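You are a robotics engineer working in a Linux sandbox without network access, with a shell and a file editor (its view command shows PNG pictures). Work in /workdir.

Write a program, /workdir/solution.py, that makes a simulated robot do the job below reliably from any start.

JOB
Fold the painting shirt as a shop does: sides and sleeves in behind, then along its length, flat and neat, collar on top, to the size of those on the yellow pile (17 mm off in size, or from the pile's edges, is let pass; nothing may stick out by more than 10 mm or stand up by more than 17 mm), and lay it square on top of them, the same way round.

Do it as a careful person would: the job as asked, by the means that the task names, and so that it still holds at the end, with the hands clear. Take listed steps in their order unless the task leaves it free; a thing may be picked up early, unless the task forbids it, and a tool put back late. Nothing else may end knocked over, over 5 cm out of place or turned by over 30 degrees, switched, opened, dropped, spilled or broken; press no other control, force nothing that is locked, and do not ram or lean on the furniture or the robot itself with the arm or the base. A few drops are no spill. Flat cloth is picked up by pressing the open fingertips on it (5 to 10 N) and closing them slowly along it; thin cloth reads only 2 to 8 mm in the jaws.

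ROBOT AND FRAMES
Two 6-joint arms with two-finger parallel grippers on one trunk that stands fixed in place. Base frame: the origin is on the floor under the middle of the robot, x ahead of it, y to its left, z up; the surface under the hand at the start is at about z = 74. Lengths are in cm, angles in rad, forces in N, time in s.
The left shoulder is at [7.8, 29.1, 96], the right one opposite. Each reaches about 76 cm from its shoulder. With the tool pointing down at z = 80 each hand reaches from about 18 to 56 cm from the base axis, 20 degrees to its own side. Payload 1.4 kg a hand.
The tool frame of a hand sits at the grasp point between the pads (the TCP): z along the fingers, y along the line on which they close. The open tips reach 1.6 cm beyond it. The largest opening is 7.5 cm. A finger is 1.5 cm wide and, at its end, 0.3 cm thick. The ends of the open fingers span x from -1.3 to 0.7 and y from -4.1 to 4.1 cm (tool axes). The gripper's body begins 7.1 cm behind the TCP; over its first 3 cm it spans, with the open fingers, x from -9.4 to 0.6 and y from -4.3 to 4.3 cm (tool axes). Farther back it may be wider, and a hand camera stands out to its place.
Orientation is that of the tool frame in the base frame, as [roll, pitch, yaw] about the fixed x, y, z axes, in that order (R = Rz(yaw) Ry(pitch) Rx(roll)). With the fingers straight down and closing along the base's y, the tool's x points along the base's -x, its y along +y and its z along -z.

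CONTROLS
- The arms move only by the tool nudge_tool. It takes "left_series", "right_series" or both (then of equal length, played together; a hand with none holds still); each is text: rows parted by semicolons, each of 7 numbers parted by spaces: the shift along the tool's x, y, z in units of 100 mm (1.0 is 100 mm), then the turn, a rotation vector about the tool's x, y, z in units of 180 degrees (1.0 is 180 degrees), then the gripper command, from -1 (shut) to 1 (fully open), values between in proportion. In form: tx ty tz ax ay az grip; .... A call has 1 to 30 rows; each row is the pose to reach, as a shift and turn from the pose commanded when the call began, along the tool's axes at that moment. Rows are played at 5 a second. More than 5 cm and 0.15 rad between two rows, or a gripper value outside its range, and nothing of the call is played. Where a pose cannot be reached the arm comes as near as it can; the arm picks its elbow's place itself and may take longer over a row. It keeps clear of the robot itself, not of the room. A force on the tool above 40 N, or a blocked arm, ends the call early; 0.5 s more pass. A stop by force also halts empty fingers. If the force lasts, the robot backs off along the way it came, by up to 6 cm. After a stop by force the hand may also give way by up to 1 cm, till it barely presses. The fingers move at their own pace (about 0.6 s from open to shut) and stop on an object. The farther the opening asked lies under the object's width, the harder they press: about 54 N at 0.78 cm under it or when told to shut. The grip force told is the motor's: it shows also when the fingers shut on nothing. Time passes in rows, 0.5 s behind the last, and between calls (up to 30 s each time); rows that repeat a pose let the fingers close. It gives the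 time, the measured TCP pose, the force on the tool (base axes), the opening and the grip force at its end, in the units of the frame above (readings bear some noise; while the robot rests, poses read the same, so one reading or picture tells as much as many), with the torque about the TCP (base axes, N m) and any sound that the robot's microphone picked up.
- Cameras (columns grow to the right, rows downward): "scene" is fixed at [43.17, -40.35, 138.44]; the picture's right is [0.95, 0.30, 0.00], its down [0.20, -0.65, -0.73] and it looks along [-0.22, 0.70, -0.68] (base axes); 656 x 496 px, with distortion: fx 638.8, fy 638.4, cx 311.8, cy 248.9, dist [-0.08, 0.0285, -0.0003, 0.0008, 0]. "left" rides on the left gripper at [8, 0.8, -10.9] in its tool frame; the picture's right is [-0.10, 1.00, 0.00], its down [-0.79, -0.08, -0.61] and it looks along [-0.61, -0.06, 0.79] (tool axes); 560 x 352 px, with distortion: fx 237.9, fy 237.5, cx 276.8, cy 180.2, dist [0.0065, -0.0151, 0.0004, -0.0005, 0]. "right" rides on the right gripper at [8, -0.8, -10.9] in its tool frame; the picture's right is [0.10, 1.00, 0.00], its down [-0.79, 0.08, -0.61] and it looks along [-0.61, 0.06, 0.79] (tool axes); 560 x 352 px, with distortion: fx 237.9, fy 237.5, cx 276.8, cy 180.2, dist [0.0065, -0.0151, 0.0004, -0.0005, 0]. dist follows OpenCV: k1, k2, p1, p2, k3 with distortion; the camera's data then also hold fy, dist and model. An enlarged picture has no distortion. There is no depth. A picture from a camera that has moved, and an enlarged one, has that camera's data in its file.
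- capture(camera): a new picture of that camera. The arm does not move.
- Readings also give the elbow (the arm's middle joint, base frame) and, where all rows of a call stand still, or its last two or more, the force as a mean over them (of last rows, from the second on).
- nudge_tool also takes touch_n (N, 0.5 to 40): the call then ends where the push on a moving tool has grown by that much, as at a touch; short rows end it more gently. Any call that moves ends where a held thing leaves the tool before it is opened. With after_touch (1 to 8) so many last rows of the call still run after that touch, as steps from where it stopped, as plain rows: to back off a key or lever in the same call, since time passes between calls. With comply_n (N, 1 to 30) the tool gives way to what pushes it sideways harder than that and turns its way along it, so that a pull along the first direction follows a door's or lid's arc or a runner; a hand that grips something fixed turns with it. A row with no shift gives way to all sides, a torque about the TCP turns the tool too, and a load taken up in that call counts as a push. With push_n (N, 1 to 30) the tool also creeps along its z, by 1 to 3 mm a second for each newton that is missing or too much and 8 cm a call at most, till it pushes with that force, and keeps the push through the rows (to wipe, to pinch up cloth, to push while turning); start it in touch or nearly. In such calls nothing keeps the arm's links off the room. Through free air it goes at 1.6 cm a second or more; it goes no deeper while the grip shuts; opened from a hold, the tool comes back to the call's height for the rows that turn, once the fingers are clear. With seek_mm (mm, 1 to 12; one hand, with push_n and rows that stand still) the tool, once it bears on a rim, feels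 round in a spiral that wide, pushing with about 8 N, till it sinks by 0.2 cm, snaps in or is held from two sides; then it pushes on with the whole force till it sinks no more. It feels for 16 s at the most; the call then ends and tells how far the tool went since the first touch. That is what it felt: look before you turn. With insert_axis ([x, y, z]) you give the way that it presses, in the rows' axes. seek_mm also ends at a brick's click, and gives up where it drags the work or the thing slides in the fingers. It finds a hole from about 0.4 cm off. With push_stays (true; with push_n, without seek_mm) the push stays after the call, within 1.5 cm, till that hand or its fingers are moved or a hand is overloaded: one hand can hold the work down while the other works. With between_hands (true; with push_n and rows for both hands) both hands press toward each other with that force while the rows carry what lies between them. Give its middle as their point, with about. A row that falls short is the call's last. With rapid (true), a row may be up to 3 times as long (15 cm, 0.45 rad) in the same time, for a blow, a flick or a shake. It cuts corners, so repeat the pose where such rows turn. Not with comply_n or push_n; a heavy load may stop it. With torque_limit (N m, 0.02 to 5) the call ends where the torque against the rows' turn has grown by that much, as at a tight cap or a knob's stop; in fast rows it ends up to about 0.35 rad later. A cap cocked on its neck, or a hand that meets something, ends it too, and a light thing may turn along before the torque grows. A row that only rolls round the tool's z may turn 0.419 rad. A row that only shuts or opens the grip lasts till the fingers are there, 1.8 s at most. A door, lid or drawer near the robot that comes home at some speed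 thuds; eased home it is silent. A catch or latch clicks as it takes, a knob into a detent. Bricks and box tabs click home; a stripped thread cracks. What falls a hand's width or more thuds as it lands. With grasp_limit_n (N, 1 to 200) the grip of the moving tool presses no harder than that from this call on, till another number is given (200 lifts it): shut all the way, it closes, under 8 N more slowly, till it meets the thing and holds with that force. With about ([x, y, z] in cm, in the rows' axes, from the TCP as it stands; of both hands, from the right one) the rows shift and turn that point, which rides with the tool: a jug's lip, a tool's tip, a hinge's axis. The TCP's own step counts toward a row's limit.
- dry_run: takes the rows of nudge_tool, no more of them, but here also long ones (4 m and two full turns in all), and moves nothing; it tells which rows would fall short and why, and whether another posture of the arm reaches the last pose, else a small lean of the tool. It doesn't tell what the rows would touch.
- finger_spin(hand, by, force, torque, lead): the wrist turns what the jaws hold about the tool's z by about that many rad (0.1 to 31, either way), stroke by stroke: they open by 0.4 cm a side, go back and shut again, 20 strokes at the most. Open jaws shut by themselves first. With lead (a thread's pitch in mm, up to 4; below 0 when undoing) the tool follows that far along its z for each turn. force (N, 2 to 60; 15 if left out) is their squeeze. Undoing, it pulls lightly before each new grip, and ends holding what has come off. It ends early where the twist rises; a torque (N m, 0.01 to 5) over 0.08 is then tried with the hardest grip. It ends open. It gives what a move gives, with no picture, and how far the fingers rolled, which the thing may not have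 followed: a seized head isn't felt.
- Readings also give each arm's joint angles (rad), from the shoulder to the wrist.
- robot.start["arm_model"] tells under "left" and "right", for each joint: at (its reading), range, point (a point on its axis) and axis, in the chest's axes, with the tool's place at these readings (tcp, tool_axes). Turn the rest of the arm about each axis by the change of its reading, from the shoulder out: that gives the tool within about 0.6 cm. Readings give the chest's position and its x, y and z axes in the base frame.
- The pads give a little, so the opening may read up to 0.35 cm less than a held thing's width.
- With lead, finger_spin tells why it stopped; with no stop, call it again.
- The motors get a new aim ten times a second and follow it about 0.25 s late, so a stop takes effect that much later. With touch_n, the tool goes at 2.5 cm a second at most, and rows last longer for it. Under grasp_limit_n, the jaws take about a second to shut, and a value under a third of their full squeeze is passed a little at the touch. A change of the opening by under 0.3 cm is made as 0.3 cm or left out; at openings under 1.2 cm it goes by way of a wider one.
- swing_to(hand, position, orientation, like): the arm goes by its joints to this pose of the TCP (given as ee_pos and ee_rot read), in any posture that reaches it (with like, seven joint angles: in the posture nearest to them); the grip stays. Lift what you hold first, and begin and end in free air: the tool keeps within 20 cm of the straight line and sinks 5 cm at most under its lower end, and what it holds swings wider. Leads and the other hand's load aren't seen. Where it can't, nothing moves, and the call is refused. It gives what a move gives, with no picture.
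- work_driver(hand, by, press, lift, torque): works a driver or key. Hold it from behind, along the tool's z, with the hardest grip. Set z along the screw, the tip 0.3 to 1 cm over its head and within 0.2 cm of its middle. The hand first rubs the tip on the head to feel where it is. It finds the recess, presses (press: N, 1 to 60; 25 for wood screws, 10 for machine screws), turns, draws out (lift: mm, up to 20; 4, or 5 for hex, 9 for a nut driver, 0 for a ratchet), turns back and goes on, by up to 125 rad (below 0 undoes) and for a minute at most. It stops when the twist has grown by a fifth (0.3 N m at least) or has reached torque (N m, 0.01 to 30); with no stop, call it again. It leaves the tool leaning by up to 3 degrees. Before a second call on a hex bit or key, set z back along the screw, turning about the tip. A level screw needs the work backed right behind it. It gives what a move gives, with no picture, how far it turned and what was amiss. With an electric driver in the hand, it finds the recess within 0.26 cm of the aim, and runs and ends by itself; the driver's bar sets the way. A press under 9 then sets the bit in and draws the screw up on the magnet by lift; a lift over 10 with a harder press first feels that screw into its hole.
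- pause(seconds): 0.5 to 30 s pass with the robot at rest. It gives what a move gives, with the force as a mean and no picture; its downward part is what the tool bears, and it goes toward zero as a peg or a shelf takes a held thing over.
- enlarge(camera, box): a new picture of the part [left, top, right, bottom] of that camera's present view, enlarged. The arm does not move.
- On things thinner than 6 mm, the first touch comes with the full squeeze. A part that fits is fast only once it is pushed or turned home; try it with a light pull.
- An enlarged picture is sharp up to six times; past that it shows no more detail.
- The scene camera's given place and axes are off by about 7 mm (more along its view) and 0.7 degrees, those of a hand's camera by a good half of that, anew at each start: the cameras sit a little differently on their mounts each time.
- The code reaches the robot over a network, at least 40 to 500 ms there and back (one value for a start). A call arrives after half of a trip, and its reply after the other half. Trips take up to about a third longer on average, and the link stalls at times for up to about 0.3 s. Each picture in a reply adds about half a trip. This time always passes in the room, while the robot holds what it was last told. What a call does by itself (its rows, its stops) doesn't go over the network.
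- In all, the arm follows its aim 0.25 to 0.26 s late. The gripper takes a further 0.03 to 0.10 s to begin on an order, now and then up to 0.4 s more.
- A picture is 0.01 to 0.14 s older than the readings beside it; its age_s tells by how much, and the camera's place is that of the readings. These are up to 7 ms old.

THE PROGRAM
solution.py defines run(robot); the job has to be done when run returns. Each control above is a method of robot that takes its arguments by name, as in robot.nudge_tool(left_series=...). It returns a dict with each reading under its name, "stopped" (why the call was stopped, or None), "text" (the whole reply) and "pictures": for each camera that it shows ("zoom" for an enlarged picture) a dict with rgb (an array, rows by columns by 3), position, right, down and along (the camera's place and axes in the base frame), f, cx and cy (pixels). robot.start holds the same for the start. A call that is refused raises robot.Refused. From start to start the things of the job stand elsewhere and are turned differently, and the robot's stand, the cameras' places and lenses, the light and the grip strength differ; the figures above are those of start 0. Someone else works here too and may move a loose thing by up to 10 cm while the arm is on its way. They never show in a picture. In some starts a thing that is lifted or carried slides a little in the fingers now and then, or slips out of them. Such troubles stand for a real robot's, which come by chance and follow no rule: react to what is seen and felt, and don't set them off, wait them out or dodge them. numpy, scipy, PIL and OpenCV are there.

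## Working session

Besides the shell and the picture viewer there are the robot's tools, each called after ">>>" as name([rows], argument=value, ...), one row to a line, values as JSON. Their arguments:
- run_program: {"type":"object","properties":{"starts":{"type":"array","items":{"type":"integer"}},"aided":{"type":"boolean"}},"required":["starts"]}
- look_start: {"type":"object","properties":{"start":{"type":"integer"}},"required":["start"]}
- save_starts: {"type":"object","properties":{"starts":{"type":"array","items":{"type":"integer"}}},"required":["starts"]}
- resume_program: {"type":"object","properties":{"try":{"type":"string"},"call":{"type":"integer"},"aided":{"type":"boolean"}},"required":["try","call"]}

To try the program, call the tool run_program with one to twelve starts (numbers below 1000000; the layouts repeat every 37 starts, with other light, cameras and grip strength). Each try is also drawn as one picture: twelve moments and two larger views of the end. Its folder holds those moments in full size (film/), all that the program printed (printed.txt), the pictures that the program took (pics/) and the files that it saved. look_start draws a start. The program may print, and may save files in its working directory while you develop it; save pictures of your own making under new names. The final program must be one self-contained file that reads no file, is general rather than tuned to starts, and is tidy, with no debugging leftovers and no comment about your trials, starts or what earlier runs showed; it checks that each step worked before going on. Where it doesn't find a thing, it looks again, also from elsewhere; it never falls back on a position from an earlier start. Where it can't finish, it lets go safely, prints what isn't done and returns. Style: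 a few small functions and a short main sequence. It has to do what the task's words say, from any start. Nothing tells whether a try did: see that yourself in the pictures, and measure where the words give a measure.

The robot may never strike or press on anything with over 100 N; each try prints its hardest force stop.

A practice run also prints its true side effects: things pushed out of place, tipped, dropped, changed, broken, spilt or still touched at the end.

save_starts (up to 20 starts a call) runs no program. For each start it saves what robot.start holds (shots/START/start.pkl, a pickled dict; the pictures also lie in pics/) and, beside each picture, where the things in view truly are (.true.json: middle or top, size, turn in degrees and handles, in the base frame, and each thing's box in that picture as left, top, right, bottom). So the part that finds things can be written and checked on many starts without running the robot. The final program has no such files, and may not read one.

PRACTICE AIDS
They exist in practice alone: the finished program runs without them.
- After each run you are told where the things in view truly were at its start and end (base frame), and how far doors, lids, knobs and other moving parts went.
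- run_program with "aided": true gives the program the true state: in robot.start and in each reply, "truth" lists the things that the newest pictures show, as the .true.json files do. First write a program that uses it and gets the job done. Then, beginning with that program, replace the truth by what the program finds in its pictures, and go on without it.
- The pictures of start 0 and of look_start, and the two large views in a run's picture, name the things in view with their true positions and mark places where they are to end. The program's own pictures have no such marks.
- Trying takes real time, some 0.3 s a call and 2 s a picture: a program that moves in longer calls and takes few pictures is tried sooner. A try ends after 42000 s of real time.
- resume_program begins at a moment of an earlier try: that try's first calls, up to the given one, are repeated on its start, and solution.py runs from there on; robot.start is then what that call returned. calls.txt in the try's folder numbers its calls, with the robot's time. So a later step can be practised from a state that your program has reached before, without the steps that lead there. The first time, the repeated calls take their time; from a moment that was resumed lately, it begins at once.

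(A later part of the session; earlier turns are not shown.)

```bash
cd /workdir && cat src/core.py
```

```text
"""Fold the painting shirt as a shop does and lay it on the yellow pile.

The shirt stays face up. Each side is lifted by its crease, so that it hangs down and ends behind.
The narrow shirt is then lifted by its middle and laid, doubled, on the pile. If both hands do not
reach the pile, it is slid nearer for this and back afterwards. Lengths are in cm.
"""
import re
from contextlib import contextmanager
from copy import copy
from itertools import product

import cv2
import numpy as np
from scipy import ndimage as ndi
from scipy.optimize import least_squares
from scipy.spatial.transform import Rotation

TABLE = 74.0
CLOTH = 74.25
UP = np.array([0.0, 0.0, 1.0])
TIP = np.array([0.2, 0.0, 1.6])     # between the fingertips, in tool axes
OPEN = 7.5
EMPTY = 0.1     # shut jaws that read less than this hold nothing
JOINTS = [0, 1, 3, 4, 5, 6]
STIFFNESS = np.array([260, 260, 200, 45, 28, 28]) * 100.0     # N cm per rad
DEGREE = np.radians(1)
# An arm's errors: joint offsets, its mount, its camera's mount, and each joint's share of its lag.
USUAL_ERRORS = np.r_[np.zeros(10), -0.6 * DEGREE, np.zeros(7), [0.3] * 6]
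ERROR_SPREAD = np.r_[DEGREE * np.array([0.5, 0.7, 0.6, 2.5, 1.5, 2]), 0.7, 0.4, 0.4,
                     DEGREE * np.array([0.4, 0.6, 0.1]), [0.3] * 3, [0.3 * DEGREE] * 3, [0.2] * 6]
PARKED = np.array([-0.3, -0.1, 1.9, 1.1, 1.57, 0.0])
# Half outline of the spread shirt: (from the hem, from the centre line).
HALF = np.array([(0, 16.65), (26.4, 16.65), (24.8, 20.7), (33.9, 26.1), (41, 14.5),
                 (44.2, 6.4), (45.2, 5.4), (44, 3.5), (43.5, 0)])
OUTLINE = np.r_[HALF, (HALF[:-1] * [1, -1])[::-1]]
EYES = np.array([32.7, 0.0])
# Outline of a folded shirt of the pile, from its middle, and the heights at which such outlines lie.
HALF_FOLDED = np.array([(-11, 2), (-10.6, 7.6), (-9.8, 8.4), (-3, 8.9), (8.1, 9.05), (9.2, 7.9),
                        (9.8, 6), (11, 4.9), (10, 3), (9.7, 0)])
FOLDED = np.r_[HALF_FOLDED, (HALF_FOLDED[:-1] * [1, -1])[::-1]]
PILE_HALF = np.array([11.4, 9.4])
FOLDED_EYES = np.array([-0.45, 0.25])
# Where the hands' cameras look at the spread shirt from: (back, outward, up, wrist roll).
OUTLOOKS = ((15, 14, 40, -1.4), (6, 8, 36, -1.7), (20, 6, 30, -0.4), (22, -4, 34, 0.7), (14, -18, 30, -0.6),
            (10, 0, 26, 0.9), (2, 4, 34, 1.7), (18, 14, 44, 1.4), (10, 18, 27, 1.7))
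LAYERS = (75.2, 77.3, 79.6)
PILE_SEARCH = np.array([(38, -40, TABLE), (52, -25, TABLE), (40, 35, TABLE)])
# The side creases, from the centre line at the hem and at the shoulder; the cross crease, from the hem.
FIRST_CREASE, SECOND_CREASE, CROSS_CREASE = (9.3, 8.6), (8.3, 7.7), 21.7
# Where the folded shirt is pressed flat, from its middle.
PAT_SPOTS = ((5, 4.8), (5, -4.8), (0, -4.8), (0, 4.8), (-5, 4.8), (-5, -4.8), (-9.7, -4.8), (-9.7, 4.8),
             (-7.5, 5.3), (-2.5, 5.5), (2.5, 5.5), (7, 5.5), (6, 0), (1, 0), (7, -5.5), (2.5, -5.5), (-2.5, -5.5), (-7.5, -5.3))
TOLERANCE = 1.7


class Failed(Exception):
    """A step could not be done."""


# ---------------------------------------------------------------- geometry

def turn(vector):
    return cv2.Rodrigues(np.asarray(vector, float))[0]


def turn_vector(matrix):
    return Rotation.from_matrix(matrix).as_rotvec()


def unit(vector):
    return vector / np.linalg.norm(vector, axis=-1, keepdims=True)


def heading(angle):
    return np.array([np.cos(angle), np.sin(angle), 0.0])


class Frame:
    """A place on the table: u points toward the collar, v to the left of it."""

    def __init__(self, x, y, angle):
        self.origin = np.array([x, y, TABLE])
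        self.angle = angle
        self.u, self.v = heading(angle), heading(angle + np.pi / 2)

    def at(self, a, b, height=0.0):
        return self.origin + a * self.u + b * self.v + height * UP

    def local(self, points):
        return (points - self.origin) @ np.array([self.u, self.v]).T

    def moved(self, a, b, angle=0.0):
        return Frame(*self.at(a, b)[:2], self.angle + angle)

    def way_to(self, other):
        return np.r_[self.local(other.origin), other.angle - self.angle]

    def values(self):
        return [*self.origin[:2], self.angle]


def outside(points, polygon):
    """Signed distance of each point from a clockwise polygon; outside is positive."""
    sides = np.roll(polygon, -1, 0) - polygon
    rel = points[:, None] - polygon
    share = np.clip((rel * sides).sum(2) / (sides * sides).sum(1), 0, 1)
    gap = rel - share[..., None] * sides
    length = np.linalg.norm(gap, axis=2)
    i, k = np.arange(len(points)), length.argmin(1)
    return length[i, k] * np.sign(gap[i, k, 1] * sides[k, 0] - gap[i, k, 0] * sides[k, 1])


def minimise(miss, seed, low, high):
    """Least squares within bounds; miss takes a stack of trial values."""
    def slope(x):
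        values = miss(x + 1e-6 * np.eye(len(x) + 1, len(x)))
        return (values[:-1] - values[-1]).T / 1e-6
    return least_squares(lambda x: miss(x[None])[0], np.clip(seed, low + 1e-3, high - 1e-3), slope,
                         (low, high), max_nfev=40, ftol=1e-3, xtol=1e-5).x


# -------------------------------------------------------------------- arms

class Arm:
    """Kinematics of one arm, with the errors of its joints, its mount and its camera's mount."""

    def __init__(self, name, start):
        model = start["arm_model"][name]
        self.name, self.side = name, 1 if name == "left" else -1
        chest = np.array(start["chest position"])
        self.zero = np.array(model["at"])[JOINTS]
        self.low, self.high = np.array(model["range"])[JOINTS].T
        self.points = np.array(model["point"])[JOINTS] + chest
        self.axes = np.array([unit(a) for a in np.array(model["axis"])[JOINTS]])
        self.tool = Rotation.from_matrix(np.array(model["tool_axes"]).T).as_matrix()
        self.tip = np.array(model["tcp"]) + chest + self.tool @ TIP
        self.errors = USUAL_ERRORS
        self.read(start)
        self.aim, self.opening = self.joints, OPEN
        tip, axes = self.forward(self.joints)
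        eye, view = given_pose(start["pictures"][name])
        self.eye, self.view = axes.T @ (eye - tip), axes.T @ view

    def read(self, reply):
        self.joints = np.array(reply[self.name + "_joint angles"])[JOINTS]
        self.force = np.array(reply[self.name + "_ft_force"])
        self.width = reply[self.name + "_grip_width"]

    def chain(self, joints, errors):
        """Fingertips, tool axes and a point on each joint, for one posture or a stack of them."""
        angles = (joints + errors[:6] - self.zero)[..., None, None]
        cross = np.cross(np.eye(3), self.axes[:, None])
        spins = np.eye(3) + np.sin(angles) * cross + (1 - np.cos(angles)) * (cross @ cross)
        rot, points = turn(errors[9:12]), [self.points[0] + errors[6:9] + 0 * angles[..., 0, 0, :]]
        for i, link in enumerate(np.diff(np.r_[self.points, [self.tip]], axis=0)):
            rot = rot @ spins[..., i, :, :]
            points.append(points[-1] + rot @ link)
        return points[-1], rot @ self.tool, np.stack(points, axis=-2)

    def forward(self, joints):
        """The fingertips and the tool's axes, as the robot reads them."""
        return self.chain(joints, 0 * self.errors)[:2]

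    def true(self, joints):
        """The fingertips and the tool's axes, as they truly are."""
        return self.chain(joints, self.errors)[:2]

    def pose(self):
        return self.true(self.joints + self.errors[18:] * (self.aim - self.joints))

    def rows_between(self, first, second):
        (p, a), (q, b) = self.forward(first), self.forward(second)
        return 1 + int(max(np.linalg.norm(q - p) / 4.5, np.linalg.norm(turn_vector(a.T @ b)) / 0.14))

    def camera(self, joints, errors):
        tip, axes = self.chain(joints, errors)[:2]
        return tip + axes @ (self.eye + errors[12:15]), axes @ turn(errors[15:18]) @ self.view

    def solve(self, tip, axes, seed):
        """The joint readings that truly give this pose, as nearly as the arm can."""
        def miss(joints):
            at, rot = self.true(joints)
            return np.c_[at - tip, 6 * (rot - axes).reshape(-1, 9)]
        return minimise(miss, seed, self.low + 0.005, self.high - 0.005)

    def shifted(self, joints, shift):
        tip, axes = self.true(joints)
        return self.solve(tip + shift, axes, joints)

    def pressing(self, joints, force):
        """The aim that makes the soft joints press straight down with this force."""
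        levers = (self.forward(joints + 1e-6 * np.eye(6))[0] - self.forward(joints)[0])[:, 2] / 1e-6
        return np.clip(joints - force * levers / STIFFNESS, self.low + 0.005, self.high - 0.005)

    def solve_view(self, eye, target, roll):
        """Joint readings that put the camera near eye, with target above the fingers."""
        def miss(joints):
            at, view = self.camera(joints, self.errors)
            sight = view @ unit(np.array([0, -0.36, 1.0]))
            return np.c_[at - eye, 100 * (sight - unit(target - at)), 4 * (joints[:, 5] - roll)]
        return minimise(miss, [0.3, 0.3, 1.4, 1.2, 1.5, roll], self.low + 0.06, self.high - 0.06)

    def solve_top_view(self, target, bearing, height):
        """Joint readings that put the camera over target, the fingers pointing along bearing."""
        def miss(joints):
            at, view = self.camera(joints, self.errors)
            sight = view @ unit(np.array([0, -0.28, 1.0]))
            return np.c_[(at - target - height * UP) * [0.5, 0.5, 1], 100 * (sight - unit(target - at)),
                         40 * view[..., 0] @ heading(bearing), 60 * np.maximum(0.5 - joints[:, 2], 0)]
        away = target - self.points[0]
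        seed = [-self.side * np.arctan2(away[1], away[0]), 0.3, 1.2, 0.6, 1.57, 0]
        return minimise(miss, seed, self.low + 0.06, self.high - 0.06)


def hand_axes(yaw, lean=0.0, tilt=0.0):
    """Fingers down, the camera looking along yaw; leant that way, then tilted to its left."""
    return turn(UP * yaw) @ turn([tilt, 0, 0]) @ turn([0, -lean, 0]) @ np.diag([-1.0, 1.0, -1.0])


class Rig:
    """Both arms, moved by the true poses of their fingertips."""

    def __init__(self, robot):
        self.robot = robot
        self.left, self.right = self.arms = [Arm(name, robot.start) for name in ("left", "right")]
        self.pile = self.scene = None

    def take(self, reply, moved):
        """Note the readings; gives why the move ended early, if it did."""
        for arm in self.arms:
            arm.read(reply)
        self.t = reply["t"]  #DEBUG
        why = reply["stopped"] or ("out of reach" if "out of reach" in reply["text"] else None)
        if why:
            print("STOP", why[:90], [(a.width, a.force.tolist()) for a in moved])  #DEBUG
            for arm in moved:
                arm.aim = arm.joints
        return why

    def swing(self, arm, joints):
        tip, axes = arm.forward(joints)
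        reply = self.robot.swing_to(
            hand=arm.name, position=(tip - axes @ TIP).tolist(),
            orientation=Rotation.from_matrix(axes).as_euler("xyz").tolist(),
            like=np.insert(joints, 2, 0.0).tolist())
        arm.aim = joints
        if self.take(reply, [arm]):
            raise Failed("the %s arm was stopped on its way" % arm.name)

    def series(self, arm, rows):
        tip0, axes0 = arm.forward(arm.aim)
        text = []
        for *joints, opening in rows:
            tip, axes = arm.forward(joints)
            shift = axes0.T @ (tip - axes @ TIP - tip0) + TIP
            row = [*shift / 10, *turn_vector(axes0.T @ axes) / np.pi, 2 * opening / OPEN - 1]
            text.append(" ".join("%.5f" % value for value in row))
        return "; ".join(text)

    def play(self, rows, false_alarms=4):
        """Play {arm: [(joints, opening), ...]}, adding rows where a step is too long."""
        full = {arm: [np.r_[arm.aim, arm.opening]] for arm in rows}
        for step in zip(*rows.values()):
            count = max(arm.rows_between(full[arm][-1][:6], row[0]) for arm, row in zip(rows, step))
            for arm, row in zip(rows, step):
                full[arm].extend(np.linspace(full[arm][-1], np.r_[row], count + 1)[1:])
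        for first in range(1, len(full[arm]), 30):
            part = {arm: full[arm][first:first + 30] for arm in rows}
            reply = self.robot.nudge_tool(**{arm.name + "_series": self.series(arm, part[arm]) for arm in rows})
            for arm in rows:
                arm.aim, arm.opening = part[arm][-1][:6], part[arm][-1][6]
            why = self.take(reply, rows)
            if why and false_alarms and "left the tool" in why and min(arm.width for arm in rows) > EMPTY:
                done = first + int(re.search(r"row (\d+)|$", why)[1] or len(part[arm])) - 1
                return self.play({arm: [(row[:6], row[6]) for row in full[arm][done:]] for arm in rows}, false_alarms - 1)
            if why:
                raise Failed("a move ended early: " + why)


# ------------------------------------------------------------------ vision

def given_pose(picture):
    axes = np.array([picture["right"], picture["down"], picture["along"]]).T
    return np.array(picture["position"], float), Rotation.from_matrix(axes).as_matrix()


def rays(picture, pixels):
    if not len(pixels):
        return np.zeros((0, 3))
    lens = np.array([[picture["f"], 0, picture["cx"]],
                     [0, picture.get("fy", picture["f"]), picture["cy"]], [0, 0, 1]])
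    flat = cv2.undistortPoints(np.asarray(pixels, float).reshape(-1, 1, 2), lens,
                               np.array(picture.get("dist", np.zeros(5)), float))[:, 0]
    return np.c_[flat, np.ones(len(flat))]


def on_plane(sights, camera, height):
    eye, view = camera
    world = sights @ view.T
    return eye + world * ((height - eye[2]) / np.minimum(world[:, 2], -1e-3))[:, None]


def colours(picture):
    """Masks of the yellow cloth and of the table, and how yellow each pixel is."""
    red, green, blue = cv2.split(cv2.GaussianBlur(picture["rgb"].astype(np.float32), (0, 0), 0.8))
    warmth = (red - blue) / (red + blue + 10)
    cloth = ndi.binary_dilation((warmth > 0.2) & (green > 1.3 * blue), iterations=2) & (warmth > 0.1)
    table = (red < 0.85 * green) & (red < 0.85 * blue) & (green > 35)
    return ndi.binary_opening(cloth, iterations=2), table, red - blue


def edge_sights(picture):
    """Lines of sight to where yellow cloth borders on the table."""
    cloth, table, yellow = colours(picture)
    row, col = np.nonzero(cloth & ~ndi.binary_erosion(cloth, border_value=1))
    slope = np.gradient(cv2.GaussianBlur(cloth.astype(np.float32), (0, 0), 2))
    out = -np.array([slope[0][row, col], slope[1][row, col]])
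    out /= np.linalg.norm(out, axis=0) + 1e-9
    at = np.array([row, col], float)
    keep = np.all([ndi.map_coordinates(table, at + d * out, order=0) for d in (4, 6)], axis=0)
    at, out = at[:, keep], out[:, keep]
    across = at[..., None] + out[..., None] * np.arange(-3, 3.1, 0.5)
    level = ndi.map_coordinates(yellow, across, order=1, mode="nearest")
    level = np.clip((level - level[:, -1:]) / (level[:, :1] - level[:, -1:] + 1e-6), 0, 1)
    return rays(picture, (at + (level.sum(1) / 2 - 3.25) * out)[::-1].T)


def eye_sights(picture):
    """Lines of sight to what is white within yellow cloth: the eyes of the printed owl."""
    red, green, blue = cv2.split(picture["rgb"].astype(np.float32))
    inside = ndi.binary_erosion(ndi.binary_fill_holes(colours(picture)[0]), iterations=4)
    around = cv2.medianBlur(picture["rgb"], 41)
    row, col = np.nonzero(inside & (blue > 0.62 * red) & (green > around[..., 1]) & (blue > 1.6 * around[..., 2]))
    return rays(picture, np.c_[col, row])


def fingertip_sights(pictures):
    """Lines of sight to the two open fingertips: what stays grey in all of a hand's pictures."""
    colour = np.mean([np.ptp(p["rgb"].astype(np.float32), axis=2) for p in pictures], axis=0)
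    colour = cv2.GaussianBlur(colour, (0, 0), 0.7)
    cx, cy, f = (pictures[0][key] for key in ("cx", "cy", "f"))
    tips = []
    for side in (-1, 1):
        left, top = int(cx + side * 0.27 * f) - 35, int(cy - 0.13 * f) - 35
        window = colour[top:top + 80, left:left + 70]
        labels = ndi.label(window < (np.median(window[:10]) + np.percentile(window, 5)) / 2)[0]
        row, col = np.nonzero(labels == np.bincount(labels[-1])[1:].argmax() + 1)
        tips.append((left + col[row <= row.min() + 2].mean(), top + row.min() - 0.5))
    return rays(pictures[0], tips)


class View:
    """A picture from a hand's camera, with the arm's posture."""

    def __init__(self, rig, arm):
        self.picture = rig.robot.capture(camera=arm.name)["pictures"][arm.name]
        self.arm, self.joints, self.lag = arm, arm.joints, arm.aim - arm.joints
        self.edges, self.eyes = edge_sights(self.picture), eye_sights(self.picture)

    def camera(self, errors=None):
        errors = self.arm.errors if errors is None else errors
        return self.arm.camera(self.joints + errors[18:] * self.lag, errors)


def scene_masks(rig):
    return colours(rig.robot.capture(camera="scene")["pictures"]["scene"])[:2]


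def disturbed(rig):
    """Whether the fixed camera shows bare table where cloth lay at the last look."""
    bared = ndi.binary_erosion(rig.scene[0] & scene_masks(rig)[1], iterations=2).sum()
    print('changed', bared)  #DEBUG
    return bared > 300


def thin(items, count):
    return items[::max(1, len(items) // count)]


def edge_points(views, height):
    return np.concatenate([on_plane(view.edges[::2], view.camera(), height) for view in views])


def eye_point(views, height, near, within=5):
    """Where the owl's eyes are, if they show near this place."""
    points = np.concatenate([on_plane(view.eyes, view.camera(), height) for view in views])
    points = points[np.linalg.norm((points - near)[:, :2], axis=1) < within]
    return points.mean(0) if len(points) > 30 else None


def robust_fit(terms, guess, spread, scales):
    """Gauss-Newton over terms (indices, function), held to guess by spread; outliers fade out."""
    x = np.array(guess, float)
    for scale in scales:
        normal, pull = np.eye(len(x)), (guess - x) / spread
        for index, function in terms:
            miss = function(x[index])
            slope = np.array([function(x[index] + nudge) - miss
                              for nudge in np.diag(spread[index] * 1e-5)]) / 1e-5
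            weighted = slope / (1 + (miss / scale) ** 2) / scale ** 2
            normal[np.ix_(index, index)] += weighted @ slope.T
            pull[index] -= weighted @ miss
        x += spread * np.linalg.solve(normal, pull)
    return x
```

>>> run_program(starts=[166,152,184,169,159,162,170,154,160,148,176,181], aided=true)

```text
start 166: the program ran to its end; ended at 262 s after 167 calls; force stops 0; side effects: none; picture: runs/028_start166/film.png
truly, at the start (base frame, cm): painting shirt middle [52.3, 10.9, 74.2], its own corners (two of the hem, then the upper outer ends) [[27.7, 25.3, 74.2], [30.8, -7.8, 74.2], [66.0, -13.2, 74.3], [61.4, 37.0, 74.3]], the middle of its top edge [72.5, 12.7, 74.2], 100% lying open; folded painting shirt middle [45.1, -35.5, 77.1], turned -97.0 degrees; folded painting shirt middle [46.1, -35.8, 75.0], turned -99.0 degrees
truly, at the end (base frame, cm): painting shirt middle [44.1, -34.7, 79.2], its own corners (two of the hem, then the upper outer ends) [[53.9, -32.4, 78.7], [53.1, -41.8, 78.4], [47.7, -29.6, 79.6], [50.3, -39.4, 78.8]], the middle of its top edge [55.5, -37.5, 78.3], 27% lying open; folded painting shirt middle [46.0, -35.3, 77.1], turned -98.0 degrees; folded painting shirt middle [47.0, -35.9, 75.0], turned -99.0 degrees

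start 152: the program ran to its end; ended at 268 s after 161 calls; force stops 0; side effects: none; picture: runs/028_start152/film.png
truly, at the start (base frame, cm): painting shirt middle [51.6, 15.1, 74.2], its own corners (two of the hem, then the upper outer ends) [[28.1, 31.3, 74.2], [28.8, -2.0, 74.2], [63.6, -9.9, 74.3], [62.6, 40.6, 74.3]], the middle of its top edge [71.9, 15.5, 74.2], 100% lying open; folded painting shirt middle [38.6, -28.6, 77.1], turned -60.0 degrees; folded painting shirt middle [39.1, -28.1, 75.0], turned -62.0 degrees
truly, at the end (base frame, cm): painting shirt middle [37.7, -29.6, 79.3], its own corners (two of the hem, then the upper outer ends) [[44.8, -21.1, 78.8], [47.4, -28.1, 78.3], [38.3, -22.9, 79.5], [43.9, -30.7, 79.2]], the middle of its top edge [48.3, -25.7, 78.3], 27% lying open; folded painting shirt middle [38.6, -28.6, 77.1], turned -60.0 degrees; folded painting shirt middle [39.1, -28.1, 75.0], turned -62.0 degrees

start 184: the program ran to its end; ended at 296 s after 169 calls; force stops 0; side effects: none; picture: runs/028_start184/film.png
truly, at the start (base frame, cm): painting shirt middle [50.1, 7.1, 74.2], its own corners (two of the hem, then the upper outer ends) [[28.7, 26.0, 74.2], [25.4, -7.2, 74.2], [59.0, -19.1, 74.3], [63.9, 31.1, 74.3]], the middle of its top edge [70.3, 5.2, 74.2], 100% lying open; folded painting shirt middle [44.0, -39.5, 77.1], turned -64.0 degrees; folded painting shirt middle [44.7, -39.0, 75.0], turned -67.0 degrees
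truly, at the end (base frame, cm): painting shirt middle [41.6, -40.6, 79.3], its own corners (two of the hem, then the upper outer ends) [[47.6, -31.5, 78.5], [51.3, -40.5, 78.6], [43.1, -36.4, 78.8], [41.7, -36.5, 79.7]], the middle of its top edge [53.0, -37.6, 78.3], 29% lying open; folded painting shirt middle [43.1, -40.1, 77.1], turned -68.0 degrees; folded painting shirt middle [44.1, -39.7, 75.0], turned -68.0 degrees

start 169: the program ran to its end; ended at 287 s after 165 calls; force stops 0; side effects: none; picture: runs/028_start169/film.png
truly, at the start (base frame, cm): painting shirt middle [50.7, 8.5, 74.2], its own corners (two of the hem, then the upper outer ends) [[23.8, 18.1, 74.2], [33.0, -13.9, 74.2], [68.7, -12.6, 74.3], [54.7, 35.8, 74.2]], the middle of its top edge [70.2, 14.1, 74.2], 100% lying open; folded painting shirt middle [41.0, -35.5, 77.1], turned -60.0 degrees; folded painting shirt middle [41.6, -35.0, 75.0], turned -62.0 degrees
truly, at the end (base frame, cm): painting shirt middle [39.5, -35.9, 79.3], its own corners (two of the hem, then the upper outer ends) [[46.7, -28.7, 78.9], [47.9, -36.5, 79.2], [39.9, -27.9, 79.8], [45.3, -37.0, 79.2]], the middle of its top edge [49.5, -29.7, 78.3], 28% lying open; folded painting shirt middle [40.7, -35.5, 77.1], turned -63.0 degrees; folded painting shirt middle [41.5, -35.2, 75.0], turned -63.0 degrees

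start 159: the program ran to its end; ended at 263 s after 166 calls; force stops 0; side effects: none; picture: runs/028_start159/film.png
truly, at the start (base frame, cm): painting shirt middle [46.8, 12.1, 74.2], its own corners (two of the hem, then the upper outer ends) [[21.6, 25.5, 74.2], [26.1, -7.5, 74.2], [61.6, -11.4, 74.3], [54.8, 38.6, 74.3]], the middle of its top edge [66.9, 14.8, 74.2], 100% lying open; folded painting shirt middle [49.5, -32.7, 77.1], turned -78.0 degrees; folded painting shirt middle [50.6, -31.5, 75.0], turned -81.0 degrees
truly, at the end (base frame, cm): painting shirt middle [47.0, -32.1, 79.2], its own corners (two of the hem, then the upper outer ends) [[56.0, -23.1, 79.0], [56.8, -34.0, 78.7], [50.6, -27.4, 79.3], [54.1, -35.1, 79.3]], the middle of its top edge [58.2, -30.9, 78.3], 28% lying open; folded painting shirt middle [48.8, -32.5, 77.1], turned -82.0 degrees; folded painting shirt middle [50.0, -31.4, 75.0], turned -81.0 degrees

start 162: the program ran to its end; ended at 272 s after 174 calls; force stops 0; side effects: none; picture: runs/028_start162/film.png
truly, at the start (base frame, cm): painting shirt middle [47.1, 0.0, 74.2], its own corners (two of the hem, then the upper outer ends) [[21.2, 11.9, 74.2], [27.6, -20.8, 74.2], [63.2, -22.5, 74.3], [53.5, 27.0, 74.3]], the middle of its top edge [67.0, 3.9, 74.2], 100% lying open; folded painting shirt middle [45.3, -45.6, 77.1], turned -114.0 degrees; folded painting shirt middle [46.2, -45.2, 75.0], turned -117.0 degrees
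truly, at the end (base frame, cm): painting shirt middle [45.6, -45.2, 79.2], its own corners (two of the hem, then the upper outer ends) [[55.7, -44.0, 78.6], [51.1, -51.0, 78.5], [52.4, -42.1, 79.7], [51.2, -49.8, 78.7]], the middle of its top edge [55.9, -51.6, 78.3], 30% lying open; folded painting shirt middle [46.7, -46.1, 77.1], turned -114.0 degrees; folded painting shirt middle [47.4, -45.8, 75.0], turned -116.0 degrees

start 170: the program ran to its end; ended at 320 s after 170 calls; force stops 0; side effects: none; picture: runs/028_start170/film.png
truly, at the start (base frame, cm): painting shirt middle [45.9, 0.9, 74.2], its own corners (two of the hem, then the upper outer ends) [[20.2, 13.3, 74.2], [26.0, -19.5, 74.2], [61.5, -22.0, 74.3], [52.9, 27.7, 74.3]], the middle of its top edge [65.9, 4.4, 74.2], 100% lying open; folded painting shirt middle [32.9, -40.6, 77.1], turned -112.0 degrees; folded painting shirt middle [33.8, -40.2, 75.0], turned -115.0 degrees
truly, at the end (base frame, cm): painting shirt middle [31.9, -38.8, 79.4], its own corners (two of the hem, then the upper outer ends) [[42.5, -39.5, 78.5], [39.7, -44.1, 78.6], [35.5, -37.7, 79.5], [34.6, -46.3, 79.5]], the middle of its top edge [42.2, -44.0, 78.3], 25% lying open; folded painting shirt middle [33.5, -40.3, 77.1], turned -114.0 degrees; folded painting shirt middle [34.4, -40.1, 75.0], turned -115.0 degrees

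start 154: the program ran to its end; ended at 357 s after 166 calls; force stops 0; side effects: none; picture: runs/028_start154/film.png
truly, at the start (base frame, cm): painting shirt middle [46.9, 5.5, 74.2], its own corners (two of the hem, then the upper outer ends) [[24.2, 22.7, 74.2], [23.3, -10.5, 74.2], [57.7, -20.0, 74.3], [59.0, 30.4, 74.3]], the middle of its top edge [67.2, 5.0, 74.2], 100% lying open; folded painting shirt middle [44.1, -38.4, 77.1], turned -95.0 degrees; folded painting shirt middle [45.1, -38.5, 75.0], turned -97.0 degrees
truly, at the end (base frame, cm): painting shirt middle [43.3, -38.1, 79.4], its own corners (two of the hem, then the upper outer ends) [[53.2, -36.9, 78.6], [50.0, -44.5, 78.3], [46.6, -33.9, 79.5], [48.8, -41.6, 79.6]], the middle of its top edge [54.4, -39.9, 78.4], 27% lying open; folded painting shirt middle [45.0, -38.3, 77.1], turned -97.0 degrees; folded painting shirt middle [46.0, -38.7, 75.0], turned -98.0 degrees

start 160: the program ran to its end; ended at 255 s after 167 calls; force stops 0; side effects: none; picture: runs/028_start160/film.png
truly, at the start (base frame, cm): painting shirt middle [42.5, 4.7, 74.2], its own corners (two of the hem, then the upper outer ends) [[19.5, 21.5, 74.2], [19.2, -11.8, 74.2], [53.8, -20.6, 74.3], [54.2, 29.8, 74.3]], the middle of its top edge [62.8, 4.6, 74.2], 100% lying open; folded painting shirt middle [42.4, -41.3, 77.1], turned -108.0 degrees; folded painting shirt middle [43.4, -41.1, 75.0], turned -110.0 degrees
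truly, at the end (base frame, cm): painting shirt middle [42.0, -41.1, 79.3], its own corners (two of the hem, then the upper outer ends) [[52.1, -41.7, 78.6], [49.5, -45.9, 78.5], [46.6, -36.0, 80.0], [46.0, -45.8, 79.7]], the middle of its top edge [52.7, -45.0, 78.3], 27% lying open; folded painting shirt middle [43.7, -41.5, 77.1], turned -109.0 degrees; folded painting shirt middle [44.6, -41.6, 75.0], turned -110.0 degrees

start 148: the program ran to its end; ended at 243 s after 169 calls; force stops 0; side effects: none; picture: runs/028_start148/film.png
truly, at the start (base frame, cm): painting shirt middle [44.9, 9.9, 74.2], its own corners (two of the hem, then the upper outer ends) [[18.2, 20.0, 74.2], [26.8, -12.2, 74.2], [62.5, -11.6, 74.3], [49.5, 37.2, 74.3]], the middle of its top edge [64.5, 15.1, 74.2], 100% lying open; folded painting shirt middle [33.4, -36.1, 77.1], turned -114.0 degrees; folded painting shirt middle [34.3, -35.6, 75.0], turned -116.0 degrees
truly, at the end (base frame, cm): painting shirt middle [32.6, -35.5, 79.2], its own corners (two of the hem, then the upper outer ends) [[43.3, -36.3, 78.7], [39.5, -41.8, 78.5], [40.3, -32.5, 79.8], [35.9, -38.2, 79.0]], the middle of its top edge [42.2, -41.1, 78.3], 28% lying open; folded painting shirt middle [34.1, -36.3, 77.1], turned -116.0 degrees; folded painting shirt middle [34.9, -36.1, 75.0], turned -117.0 degrees

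start 176: the program ran to its end; ended at 255 s after 164 calls; force stops 0; side effects: none; picture: runs/028_start176/film.png
truly, at the start (base frame, cm): painting shirt middle [43.6, 4.6, 74.2], its own corners (two of the hem, then the upper outer ends) [[23.1, 24.5, 74.2], [18.3, -8.5, 74.2], [51.2, -22.0, 74.3], [58.6, 27.9, 74.3]], the middle of its top edge [63.7, 1.6, 74.2], 100% lying open; folded painting shirt middle [37.7, -42.9, 77.1], turned -68.0 degrees; folded painting shirt middle [38.5, -42.1, 75.0], turned -71.0 degrees
truly, at the end (base frame, cm): painting shirt middle [34.4, -44.7, 79.3], its own corners (two of the hem, then the upper outer ends) [[42.3, -35.8, 78.7], [43.2, -43.3, 78.6], [36.2, -40.8, 79.8], [38.4, -50.6, 79.1]], the middle of its top edge [45.3, -41.8, 78.3], 26% lying open; folded painting shirt middle [35.7, -43.6, 77.1], turned -71.0 degrees; folded painting shirt middle [36.7, -42.9, 75.0], turned -71.0 degrees

start 181: the program ran to its end; ended at 328 s after 168 calls; force stops 0; side effects: none; picture: runs/028_start181/film.png
truly, at the start (base frame, cm): painting shirt middle [47.6, -4.3, 74.2], its own corners (two of the hem, then the upper outer ends) [[22.2, 8.6, 74.2], [27.2, -24.3, 74.2], [62.8, -27.5, 74.3], [55.1, 22.4, 74.3]], the middle of its top edge [67.7, -1.2, 74.2], 100% lying open; folded painting shirt middle [34.3, -43.5, 77.1], turned -92.0 degrees; folded painting shirt middle [35.3, -43.4, 75.0], turned -94.0 degrees
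truly, at the end (base frame, cm): painting shirt middle [32.8, -42.8, 79.4], its own corners (two of the hem, then the upper outer ends) [[42.8, -40.6, 78.5], [40.8, -45.9, 78.3], [36.5, -38.4, 79.9], [36.2, -49.7, 79.5]], the middle of its top edge [44.5, -44.0, 78.3], 26% lying open; folded painting shirt middle [34.5, -43.0, 77.1], turned -95.0 degrees; folded painting shirt middle [35.6, -43.2, 75.0], turned -95.0 degrees
```

```bash
cd /workdir && cat src/job.py src/main.py src/dbg.py
```

```text
# ----------------------------------------------------------------- folding

def crease_line(place, side, crease):
    """The line that lies so far from the shirt's middle at its hem and at its shoulder."""
    return place.moved(21.3, side * np.mean(crease), side * (crease[1] - crease[0]) / 42)


def side_holds(rig):
    return [grips for a in (V['span'], -V['span']) for grips in either_way({rig.left: (a, 0), rig.right: (-a, 0)})]


def first_side(rig, shirt):
    """The side away from the pile, unless the hands reach the other one much better."""
    def effort(side):
        crease = crease_line(shirt.place, side, FIRST_CREASE)
        return holds(rig, line(crease.origin, crease.angle), side_holds(rig))[0][2] + 1.5 * (side * rig.pile.origin[1] > 0)
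    return min((1, -1), key=effort)


def work_place(place, side):
    """Where the first fold lays the shirt down, so that both hands reach it well afterwards."""
    middle, angle = place.at(21.5, 0), np.clip(place.angle, 0.17, 0.26)
    x = max(middle[0] - 4, min(middle[0], 43))
    goal = Frame(x, 9 - 2 * side + 0.8 * (x - 43), angle).moved(-21.5, 0)
    drag = min(side * (goal.at(a, 0) - place.at(a, 0))[1] for a in (0, 43))
    return Frame(goal.origin[0], goal.origin[1] + side * max(0, -drag), angle)


def carry(rig, path):
    """Carry the pinched cloth along the path; if it leaves a hand, lay it back the way it came."""
    try:
        follow(rig, path[1:])
        print('held', [(a.width, (a.pose()[0] - a.true(a.aim)[0]).round(1).tolist()) for a in rig.arms])  #DEBUG
        check_hold(rig)
    except Failed:
        reached = np.argmin([sum(np.linalg.norm(postures[arm] - arm.joints) for arm in postures) for postures in path])
        follow(rig, path[max(reached, 1):0:-1])
        raise


def tuck_side(rig, start, end, side):
    """Lift the shirt by a crease, so that the side hangs down, and lay it over that side."""
    drag, h = V['drag'][TAG[0] == 'B'], V['high']
    keys = [line(start.origin, start.angle)]
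    keys += [line(place.at(0, -side * inward, height), place.angle, -side * tilt, taut=1) for place, inward, height, tilt in (
        (start, 2, 5, 0), (start, 11, h - 2, 0), (end, h - 2, h, 0), (end, h - 2.5, 14.5, 0), (end, *V['low'], 0.14),
        (end, -drag, 1.2, 0.2), (end, -drag - 2, 4, 0.2), (end, -drag - 2, 10, 0.1))]
    counts = [2, 4, 2 + int(np.linalg.norm((keys[3] - keys[2])[:3]) / 4), 1, 6, 3, 2, 2]
    path = plan(rig, between(keys, counts), side_holds(rig))
    pinch(rig, path[0], V['sw'], 8, 0.15)
    carry(rig, path[:-4])
    release(rig, path[-5:], 2.5)


def fold_side(rig, shirt, side, crease):
    for _ in range(3):
        goal = shirt.place if shirt.folds else work_place(shirt.place, side)
        if attempt(rig, tuck_side, crease_line(shirt.place, side, crease), crease_line(goal, side, crease), side):
            return measure_shirt(rig, Shirt(goal.moved(0, side * 4.5), {**shirt.folds, side: np.array(crease)}))
        shirt = measure_shirt(rig, shirt)
        find_pile(rig, shirt)
    raise Failed("a side could not be folded in")


def cross_grips(rig):
    return {rig.left: (-4, 0.82, 0), rig.right: (4, -0.52, 0)}


def across(place, a, height, tilt):
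    return line(place.at(a, 0, height), place.angle - np.pi / 2, tilt, taut=0.7)


def cramped(pile):
    """From 0 to 1: how little room the hands have between the pile and the trunk."""
    return np.clip((35.5 - pile.origin[0]) / 6, 0, 1)


def laying_keys(pile):
    """From high over the pile's collar down to its near edge, and away."""
    end = np.array([-8.9, 6.2, 0.4]) + cramped(pile) * np.array([1.1, 2.5, -0.4])
    low = np.array([-2.8, 9.7, 0.4]) + cramped(pile) * np.array([0, 1, -0.2])
    keys = [(10, 27.5, 0.55), (9.5, 25, 0.55), low, end, end + [-0.7, 3, -0.1], (-7, 14.2, end[2])]
    return [across(pile, *key) for key in keys]


def lift_doubled(rig, shirt):
    """Lift the narrow shirt by its middle, until it hangs double, and bring it over the pile."""
    left, right = shirt.folds[1], shirt.folds[-1]
    crease = shirt.place.moved(CROSS_CREASE, (left - right).mean() / 2, np.diff(left - right)[0] / 86)
    keys = [line(crease.origin, crease.angle - np.pi / 2), across(crease, 0.8, 4, 0), across(crease, 6, 22, 0.44),
            across(crease, 6, 27.5, 0.55), laying_keys(rig.pile)[0]]
    path = plan(rig, between(keys, [2, 5, 2, 10]), [cross_grips(rig)])
    pinch(rig, path[0], 7.3, 10, 0.45)
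    carry(rig, path)


def owl_offset(rig, expected, height, within):
    """How far from a place on the pile the right hand's camera sees the owl's eyes."""
    view = View(rig, rig.right)
    keep(rig, [view], rig.pile.origin, 'L')  #DEBUG
    eyes = eye_point([view], height, rig.pile.at(*expected), within)
    print('owl', eyes is not None and (rig.pile.local(eyes) - expected).round(1))  #DEBUG
    return np.zeros(2) if eyes is None else rig.pile.local(eyes) - expected


def laying_path(rig, target):
    path = plan(rig, between(laying_keys(target), [3, 6, 3, 2, 2]), [cross_grips(rig)])
    return path[:-4], path[-5:]


def drape(rig, shirt):
    """Fold the shirt along its length and lay it on the pile; if it comes to lie off it, lay it anew."""
    skew = 0.02 + 0.015 * next(iter(shirt.folds))     # the shoulder that was folded first spreads more
    target = rig.pile.moved(0, 0, -skew)
    down, away = laying_path(rig, target)
    lift_doubled(rig, shirt)
    moved = owl_offset(rig, FOLDED_EYES, LAYERS[1] + 0.5, 13)
    if np.linalg.norm(moved) > 2.5:
        rig.pile, target = rig.pile.moved(*moved), target.moved(*moved)
        down, away = laying_path(rig, target)
    follow(rig, down)
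    eyes = [1.5 * cramped(rig.pile) - 0.9, (shirt.folds[-1] - shirt.folds[1])[1] / 2 + 0.2]
    for _ in range(2):
        off = owl_offset(rig, eyes, LAYERS[2] + 0.6, 8)
        if np.linalg.norm(off) < 1.6:
            break
        up, target = down[-2::-1], target.moved(*-0.8 * off)
        down, away = laying_path(rig, target)
        follow(rig, up + down)
    release(rig, away, 3)


def fold_onto_pile(rig, shirt):
    for _ in range(3):
        for _ in range(2):
            slide_pile(rig, shirt, within_reach(rig))
        TAG[0] = 'N'; save(rig, shirt=(shirt.place.values(), shirt.folds)); TAG[0] = 'L'  #DEBUG
        if attempt(rig, drape, shirt):
            return
        shirt = measure_shirt(rig, shirt)
        find_pile(rig, shirt)
    raise Failed("the shirt could not be laid on the pile")


def pat(rig):
    """Press the folded shirt flat with the open fingertips, spot by spot."""
    arm = nearer_arm(rig, rig.pile.origin)
    spots = [line(rig.pile.at(a, b, 5), rig.pile.angle) for a, b in PAT_SPOTS]
    path = plan(rig, spots, either_way({arm: (0, 0)}), level=True)
    approach(rig, {arm: arm.true(path[0][arm])}, path[0], 5)
    rows = []
    for touch in path:
        above, near, down = shifted(touch, 5.5 * UP), shifted(touch, 1.5 * UP), {arm: arm.pressing(touch[arm], 5)}
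        rows += [above, above, near, touch, down, down, near, above, above]
    follow(rig, rows + [shifted(path[-1], 11 * UP)], 5)


def inspect(rig):
    """Look whether the shirt lies face up on the pile and keeps to its edges."""
    views = look_down(rig, [nearer_arm(rig, rig.pile.origin)], rig.pile.at(0, 0, 5), (0.7, -0.7))
    if eye_point(views, LAYERS[2] + 0.6, rig.pile.origin, 4) is None:
        raise Failed("the shirt does not lie face up in the middle of the pile")
    points = rig.pile.local(edge_points(views, LAYERS[2]))
    beyond = (abs(points) - PILE_HALF).max(1)
    print('inspect', np.percentile(beyond[beyond < 4], [90, 98, 100]).round(1))  #DEBUG
    if np.sum((beyond > TOLERANCE) & (beyond < 4)) > 10:
        raise Failed("the shirt reaches too far over the pile's edge")


# ---------------------------------------------------------------- the pile

def within_reach(rig):
    """Among the places to which the pile can be slid sideways, a near one that both hands reach well."""
    def effort(place):
        trial, keys = copy(rig), laying_keys(place)
        trial.pile = place
        high, low = (first_postures(trial, cross_grips(rig), keys[i])[1] for i in (0, 3))
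        way = np.linalg.norm(place.origin - rig.pile.origin)
        return 2 * high + low + 0.4 * cramped(place) + 0.03 * way + 0.4 * (way > 0)

    inward = -np.sign(rig.pile.origin[1])
    arcs = [(inward * way, way * curve * DEGREE) for way in np.arange(4, abs(rig.pile.origin[1]) - 20, 3)
            for curve in np.linspace(-2.2, 2.2, 9)]
    places = [rig.pile.moved(-way * np.sin(swing / 2), way * np.cos(swing / 2), swing) for way, swing in arcs]
    return min([rig.pile] + [place for place in places if abs(place.origin[1]) < 36 and abs(place.angle - 0.15) < 0.3], key=effort)


def push_pile(rig, goal):
    """Push the pile's lowest shirt to goal with the open fingers, along an arc."""
    now, arm = rig.pile, nearer_arm(rig, rig.pile.origin)
    way = goal.origin - now.origin
    length = np.linalg.norm(way)
    swing = np.clip(goal.angle - now.angle, -2.7 * DEGREE * length, 2.7 * DEGREE * length)
    face = min(range(4), key=lambda face: way @ heading(now.angle + swing / 2 + face * np.pi / 2))
    edge = PILE_HALF[face % 2] + 0.4

    def row(share, gap, height):
        middle = now.origin + share * way + share * (1 - share) * swing / 2 * np.cross(way, UP)
        place = Frame(*middle[:2], now.angle + share * swing + face * np.pi / 2)
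        return line(place.at(edge + gap, 0, height), place.angle)

    rows = [row(0, 3.5, 9), row(0, 3.5, 5), row(0, 3.5, 1.1), row(0, 1.5, 0.9),
            *[row(share, 0, 0.9) for share in np.linspace(0, 1, 2 + int(length / 1.2))],
            row(1, 0, 0.9), row(1, 3, 1), row(1, 4, 6), row(1, 4, 14)]
    rig.pile = None
    try:
        path = plan(rig, rows, [{arm: (0, -0.25, 0)}], level=True)
        approach(rig, {arm: arm.true(path[0][arm])}, path[0], OPEN)
        follow(rig, path[:2], OPEN)
        if disturbed(rig):
            raise Failed("something was moved")
        for first in range(2, len(path), 3):
            sag = (arm.true(arm.aim)[0] - arm.pose()[0]) * UP
            follow(rig, [shifted(postures, sag) for postures in path[first:first + 3]], OPEN)
            print('pz %.1f %.0f' % (arm.pose()[0][2] - TABLE, arm.force[2]))  #DEBUG
    finally:
        rig.pile = goal


def slide_pile(rig, shirt, goal):
    """Unless the pile is near goal, push it there and look where it has got to."""
    if np.linalg.norm(goal.origin - rig.pile.origin) > 2.9:
        print('push to', fmt(goal.values()))  #DEBUG
        attempt(rig, push_pile, goal)
        find_pile(rig, shirt)


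def put_pile_back(rig, shirt, home):
    for _ in range(3):
        slide_pile(rig, shirt, home)
    if np.linalg.norm(home.origin - rig.pile.origin) > 4.5:
        raise Failed("the pile is not back in its place")


# ----------------------------------------------------------------- the job

@contextmanager
def safely(rig, job):
    try:
        yield
    except (Failed, rig.robot.Refused) as error:
        print("Not done: %s; %s." % (job, error))
        withdraw(rig)


def run(robot):
    rig, home = Rig(robot), None
    with safely(rig, "folding the shirt onto the pile"):
        shirt = Shirt(find_shirt(rig), {})
        find_pile(rig, shirt)
        side = first_side(rig, shirt)
        TAG[0] = 'A'  #DEBUG
        shirt = fold_side(rig, shirt, side, FIRST_CREASE)
        report_shirt(shirt.place); TAG[0] = 'B'  #DEBUG
        shirt = fold_side(rig, shirt, -side, SECOND_CREASE)
        report_shirt(shirt.place); TAG[0] = 'N'  #DEBUG
        find_pile(rig, shirt)
        home = rig.pile
        fold_onto_pile(rig, shirt)
        shirt = None
        check(rig, 'C')  #DEBUG
        attempt(rig, pat)
        TAG[0] = 'E'  #DEBUG
        inspect(rig)
    extra(rig); TAG[0] = 'D'  #DEBUG
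    if home:
        with safely(rig, "putting the pile back"):
            put_pile_back(rig, shirt, home)


import pickle, time, builtins
def true_frame(truth):
    s=[t for t in truth if t['name']=='painting shirt'][0]
    c=np.array(s['own_corners']); hm=(c[0]+c[1])/2; v=c[3]-c[2]+c[0]-c[1]
    return Frame(hm[0],hm[1],np.arctan2(-v[0],v[1]))
LAY=[(44.9,9.9),(42.0,-0.6),(46.4,-3.0),(43.5,-10.2),(51.6,15.1),(52.3,-6.6),(46.9,5.5),(44.4,13.0),(47.2,1.3),(44.8,6.5),(43.8,2.5),(46.8,12.1),(42.5,4.7),(49.1,2.1),(47.1,0.0),(46.0,-1.4),(46.9,1.8),(46.2,0.1),(52.3,10.9),(50.9,6.9),(42.2,13.9),(50.7,8.5),(45.9,0.9),(43.9,2.6),(47.0,6.8),(43.1,6.0),(43.3,2.0),(46.9,2.2),(43.6,4.6),(43.9,6.9),(43.3,-2.7),(46.0,4.4),(45.7,1.2),(47.6,-4.3),(43.5,11.2),(52.8,6.2),(50.1,7.1)]
def layout(robot):
    s=[t for t in robot.start['truth'] if t['name']=='painting shirt'][0]
    return int(np.linalg.norm(np.array(LAY)-s['centre'][:2],axis=1).argmin())
def print(*a):
    with open('log.txt','a') as f: builtins.print(*a,file=f)
TAG=['P']; TRUTH=[[]]
def spy(robot):
    class R:
        def __getattr__(s,k): return getattr(robot,k)
        def capture(s,**k):
            r=robot.capture(**k)
            if k['camera']!='scene': TRUTH[0]=r.get('truth',[])
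            return r
    return R()
def slabs(T):
    return [Frame(*t['centre'][:2],np.radians(t['yaw']+90)) for t in sorted([t for t in T if t['name'].startswith('folded')],key=lambda t:t['centre'][2])]
def fmt(v): return '(%.1f %.1f %.0f)'%(v[0],v[1],np.degrees(v[2]))
def snap(rig,tag,cams=('scene','left','right')):
    for c in cams: cv2.imwrite('s_%s_%s.png'%(tag,c),rig.robot.capture(camera=c)['pictures'][c]['rgb'][...,::-1])
def keep(rig,views,target,tag=None):
    for v in views: v.picture['target']=target; v.picture['truth']=TRUTH[0]
    pickle.dump([(v.camera(),v.picture) for v in views],open('views_%s.pkl'%(tag or TAG[0]),'wb'))
def report_pile(rig,p,miss):
    T=slabs(TRUTH[0]); print('pile',TAG[0],fmt(p.values()),'miss %.2f'%miss,'err',T and fmt(T[-1].way_to(p)),'lower',len(T)>1 and fmt(T[1].way_to(T[0])))
def report_shirt(F):
    for t in TRUTH[0]:
        if t['name']=='painting shirt': print(TAG[0],'corners',F.local(np.array(t['own_corners']+[t['neck']])).round(1).tolist(),'top',t['top_z'])
def save(rig,**k):
    pickle.dump(dict(arms=[vars(a) for a in rig.arms],pile=rig.pile.values(),**k),open('state_%s.pkl'%TAG[0],'wb')); print(TAG[0],'ends at',rig.t)
def resume_rig(robot):
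    rig=Rig.__new__(Rig); rig.robot=robot; st=pickle.loads(STATE); rig.arms=[]
    for d in st['arms']:
        a=Arm.__new__(Arm); vars(a).update(d); a.read(robot.start); rig.arms.append(a)
    rig.left,rig.right=rig.arms; rig.t=0; rig.pile=Frame(*st['pile'])
    return rig,st
def sides(rig,F,tag,z=9.5):
    o=[]
    for a,b in ((rig.left,-np.pi/2),(rig.right,np.pi/2)):
        P,m=min((first_postures(rig,{a:(0,l,0)},line(F.at(0,a.side*19,z),F.angle+b)) for l in (1.15,)),key=lambda f:f[1])
        up=reach(rig,{a:(a.true(P[a])[0]+14*UP,a.true(P[a])[1])},P)[0]
        if m<1.5 and travel(rig,a,up[a]):
            follow(rig,[P],OPEN); v=View(rig,a); o.append((v.camera(),v.picture)); follow(rig,[up],OPEN); park(rig)
    pickle.dump((o,F.values()),open('side_%s.pkl'%tag,'wb'))
```

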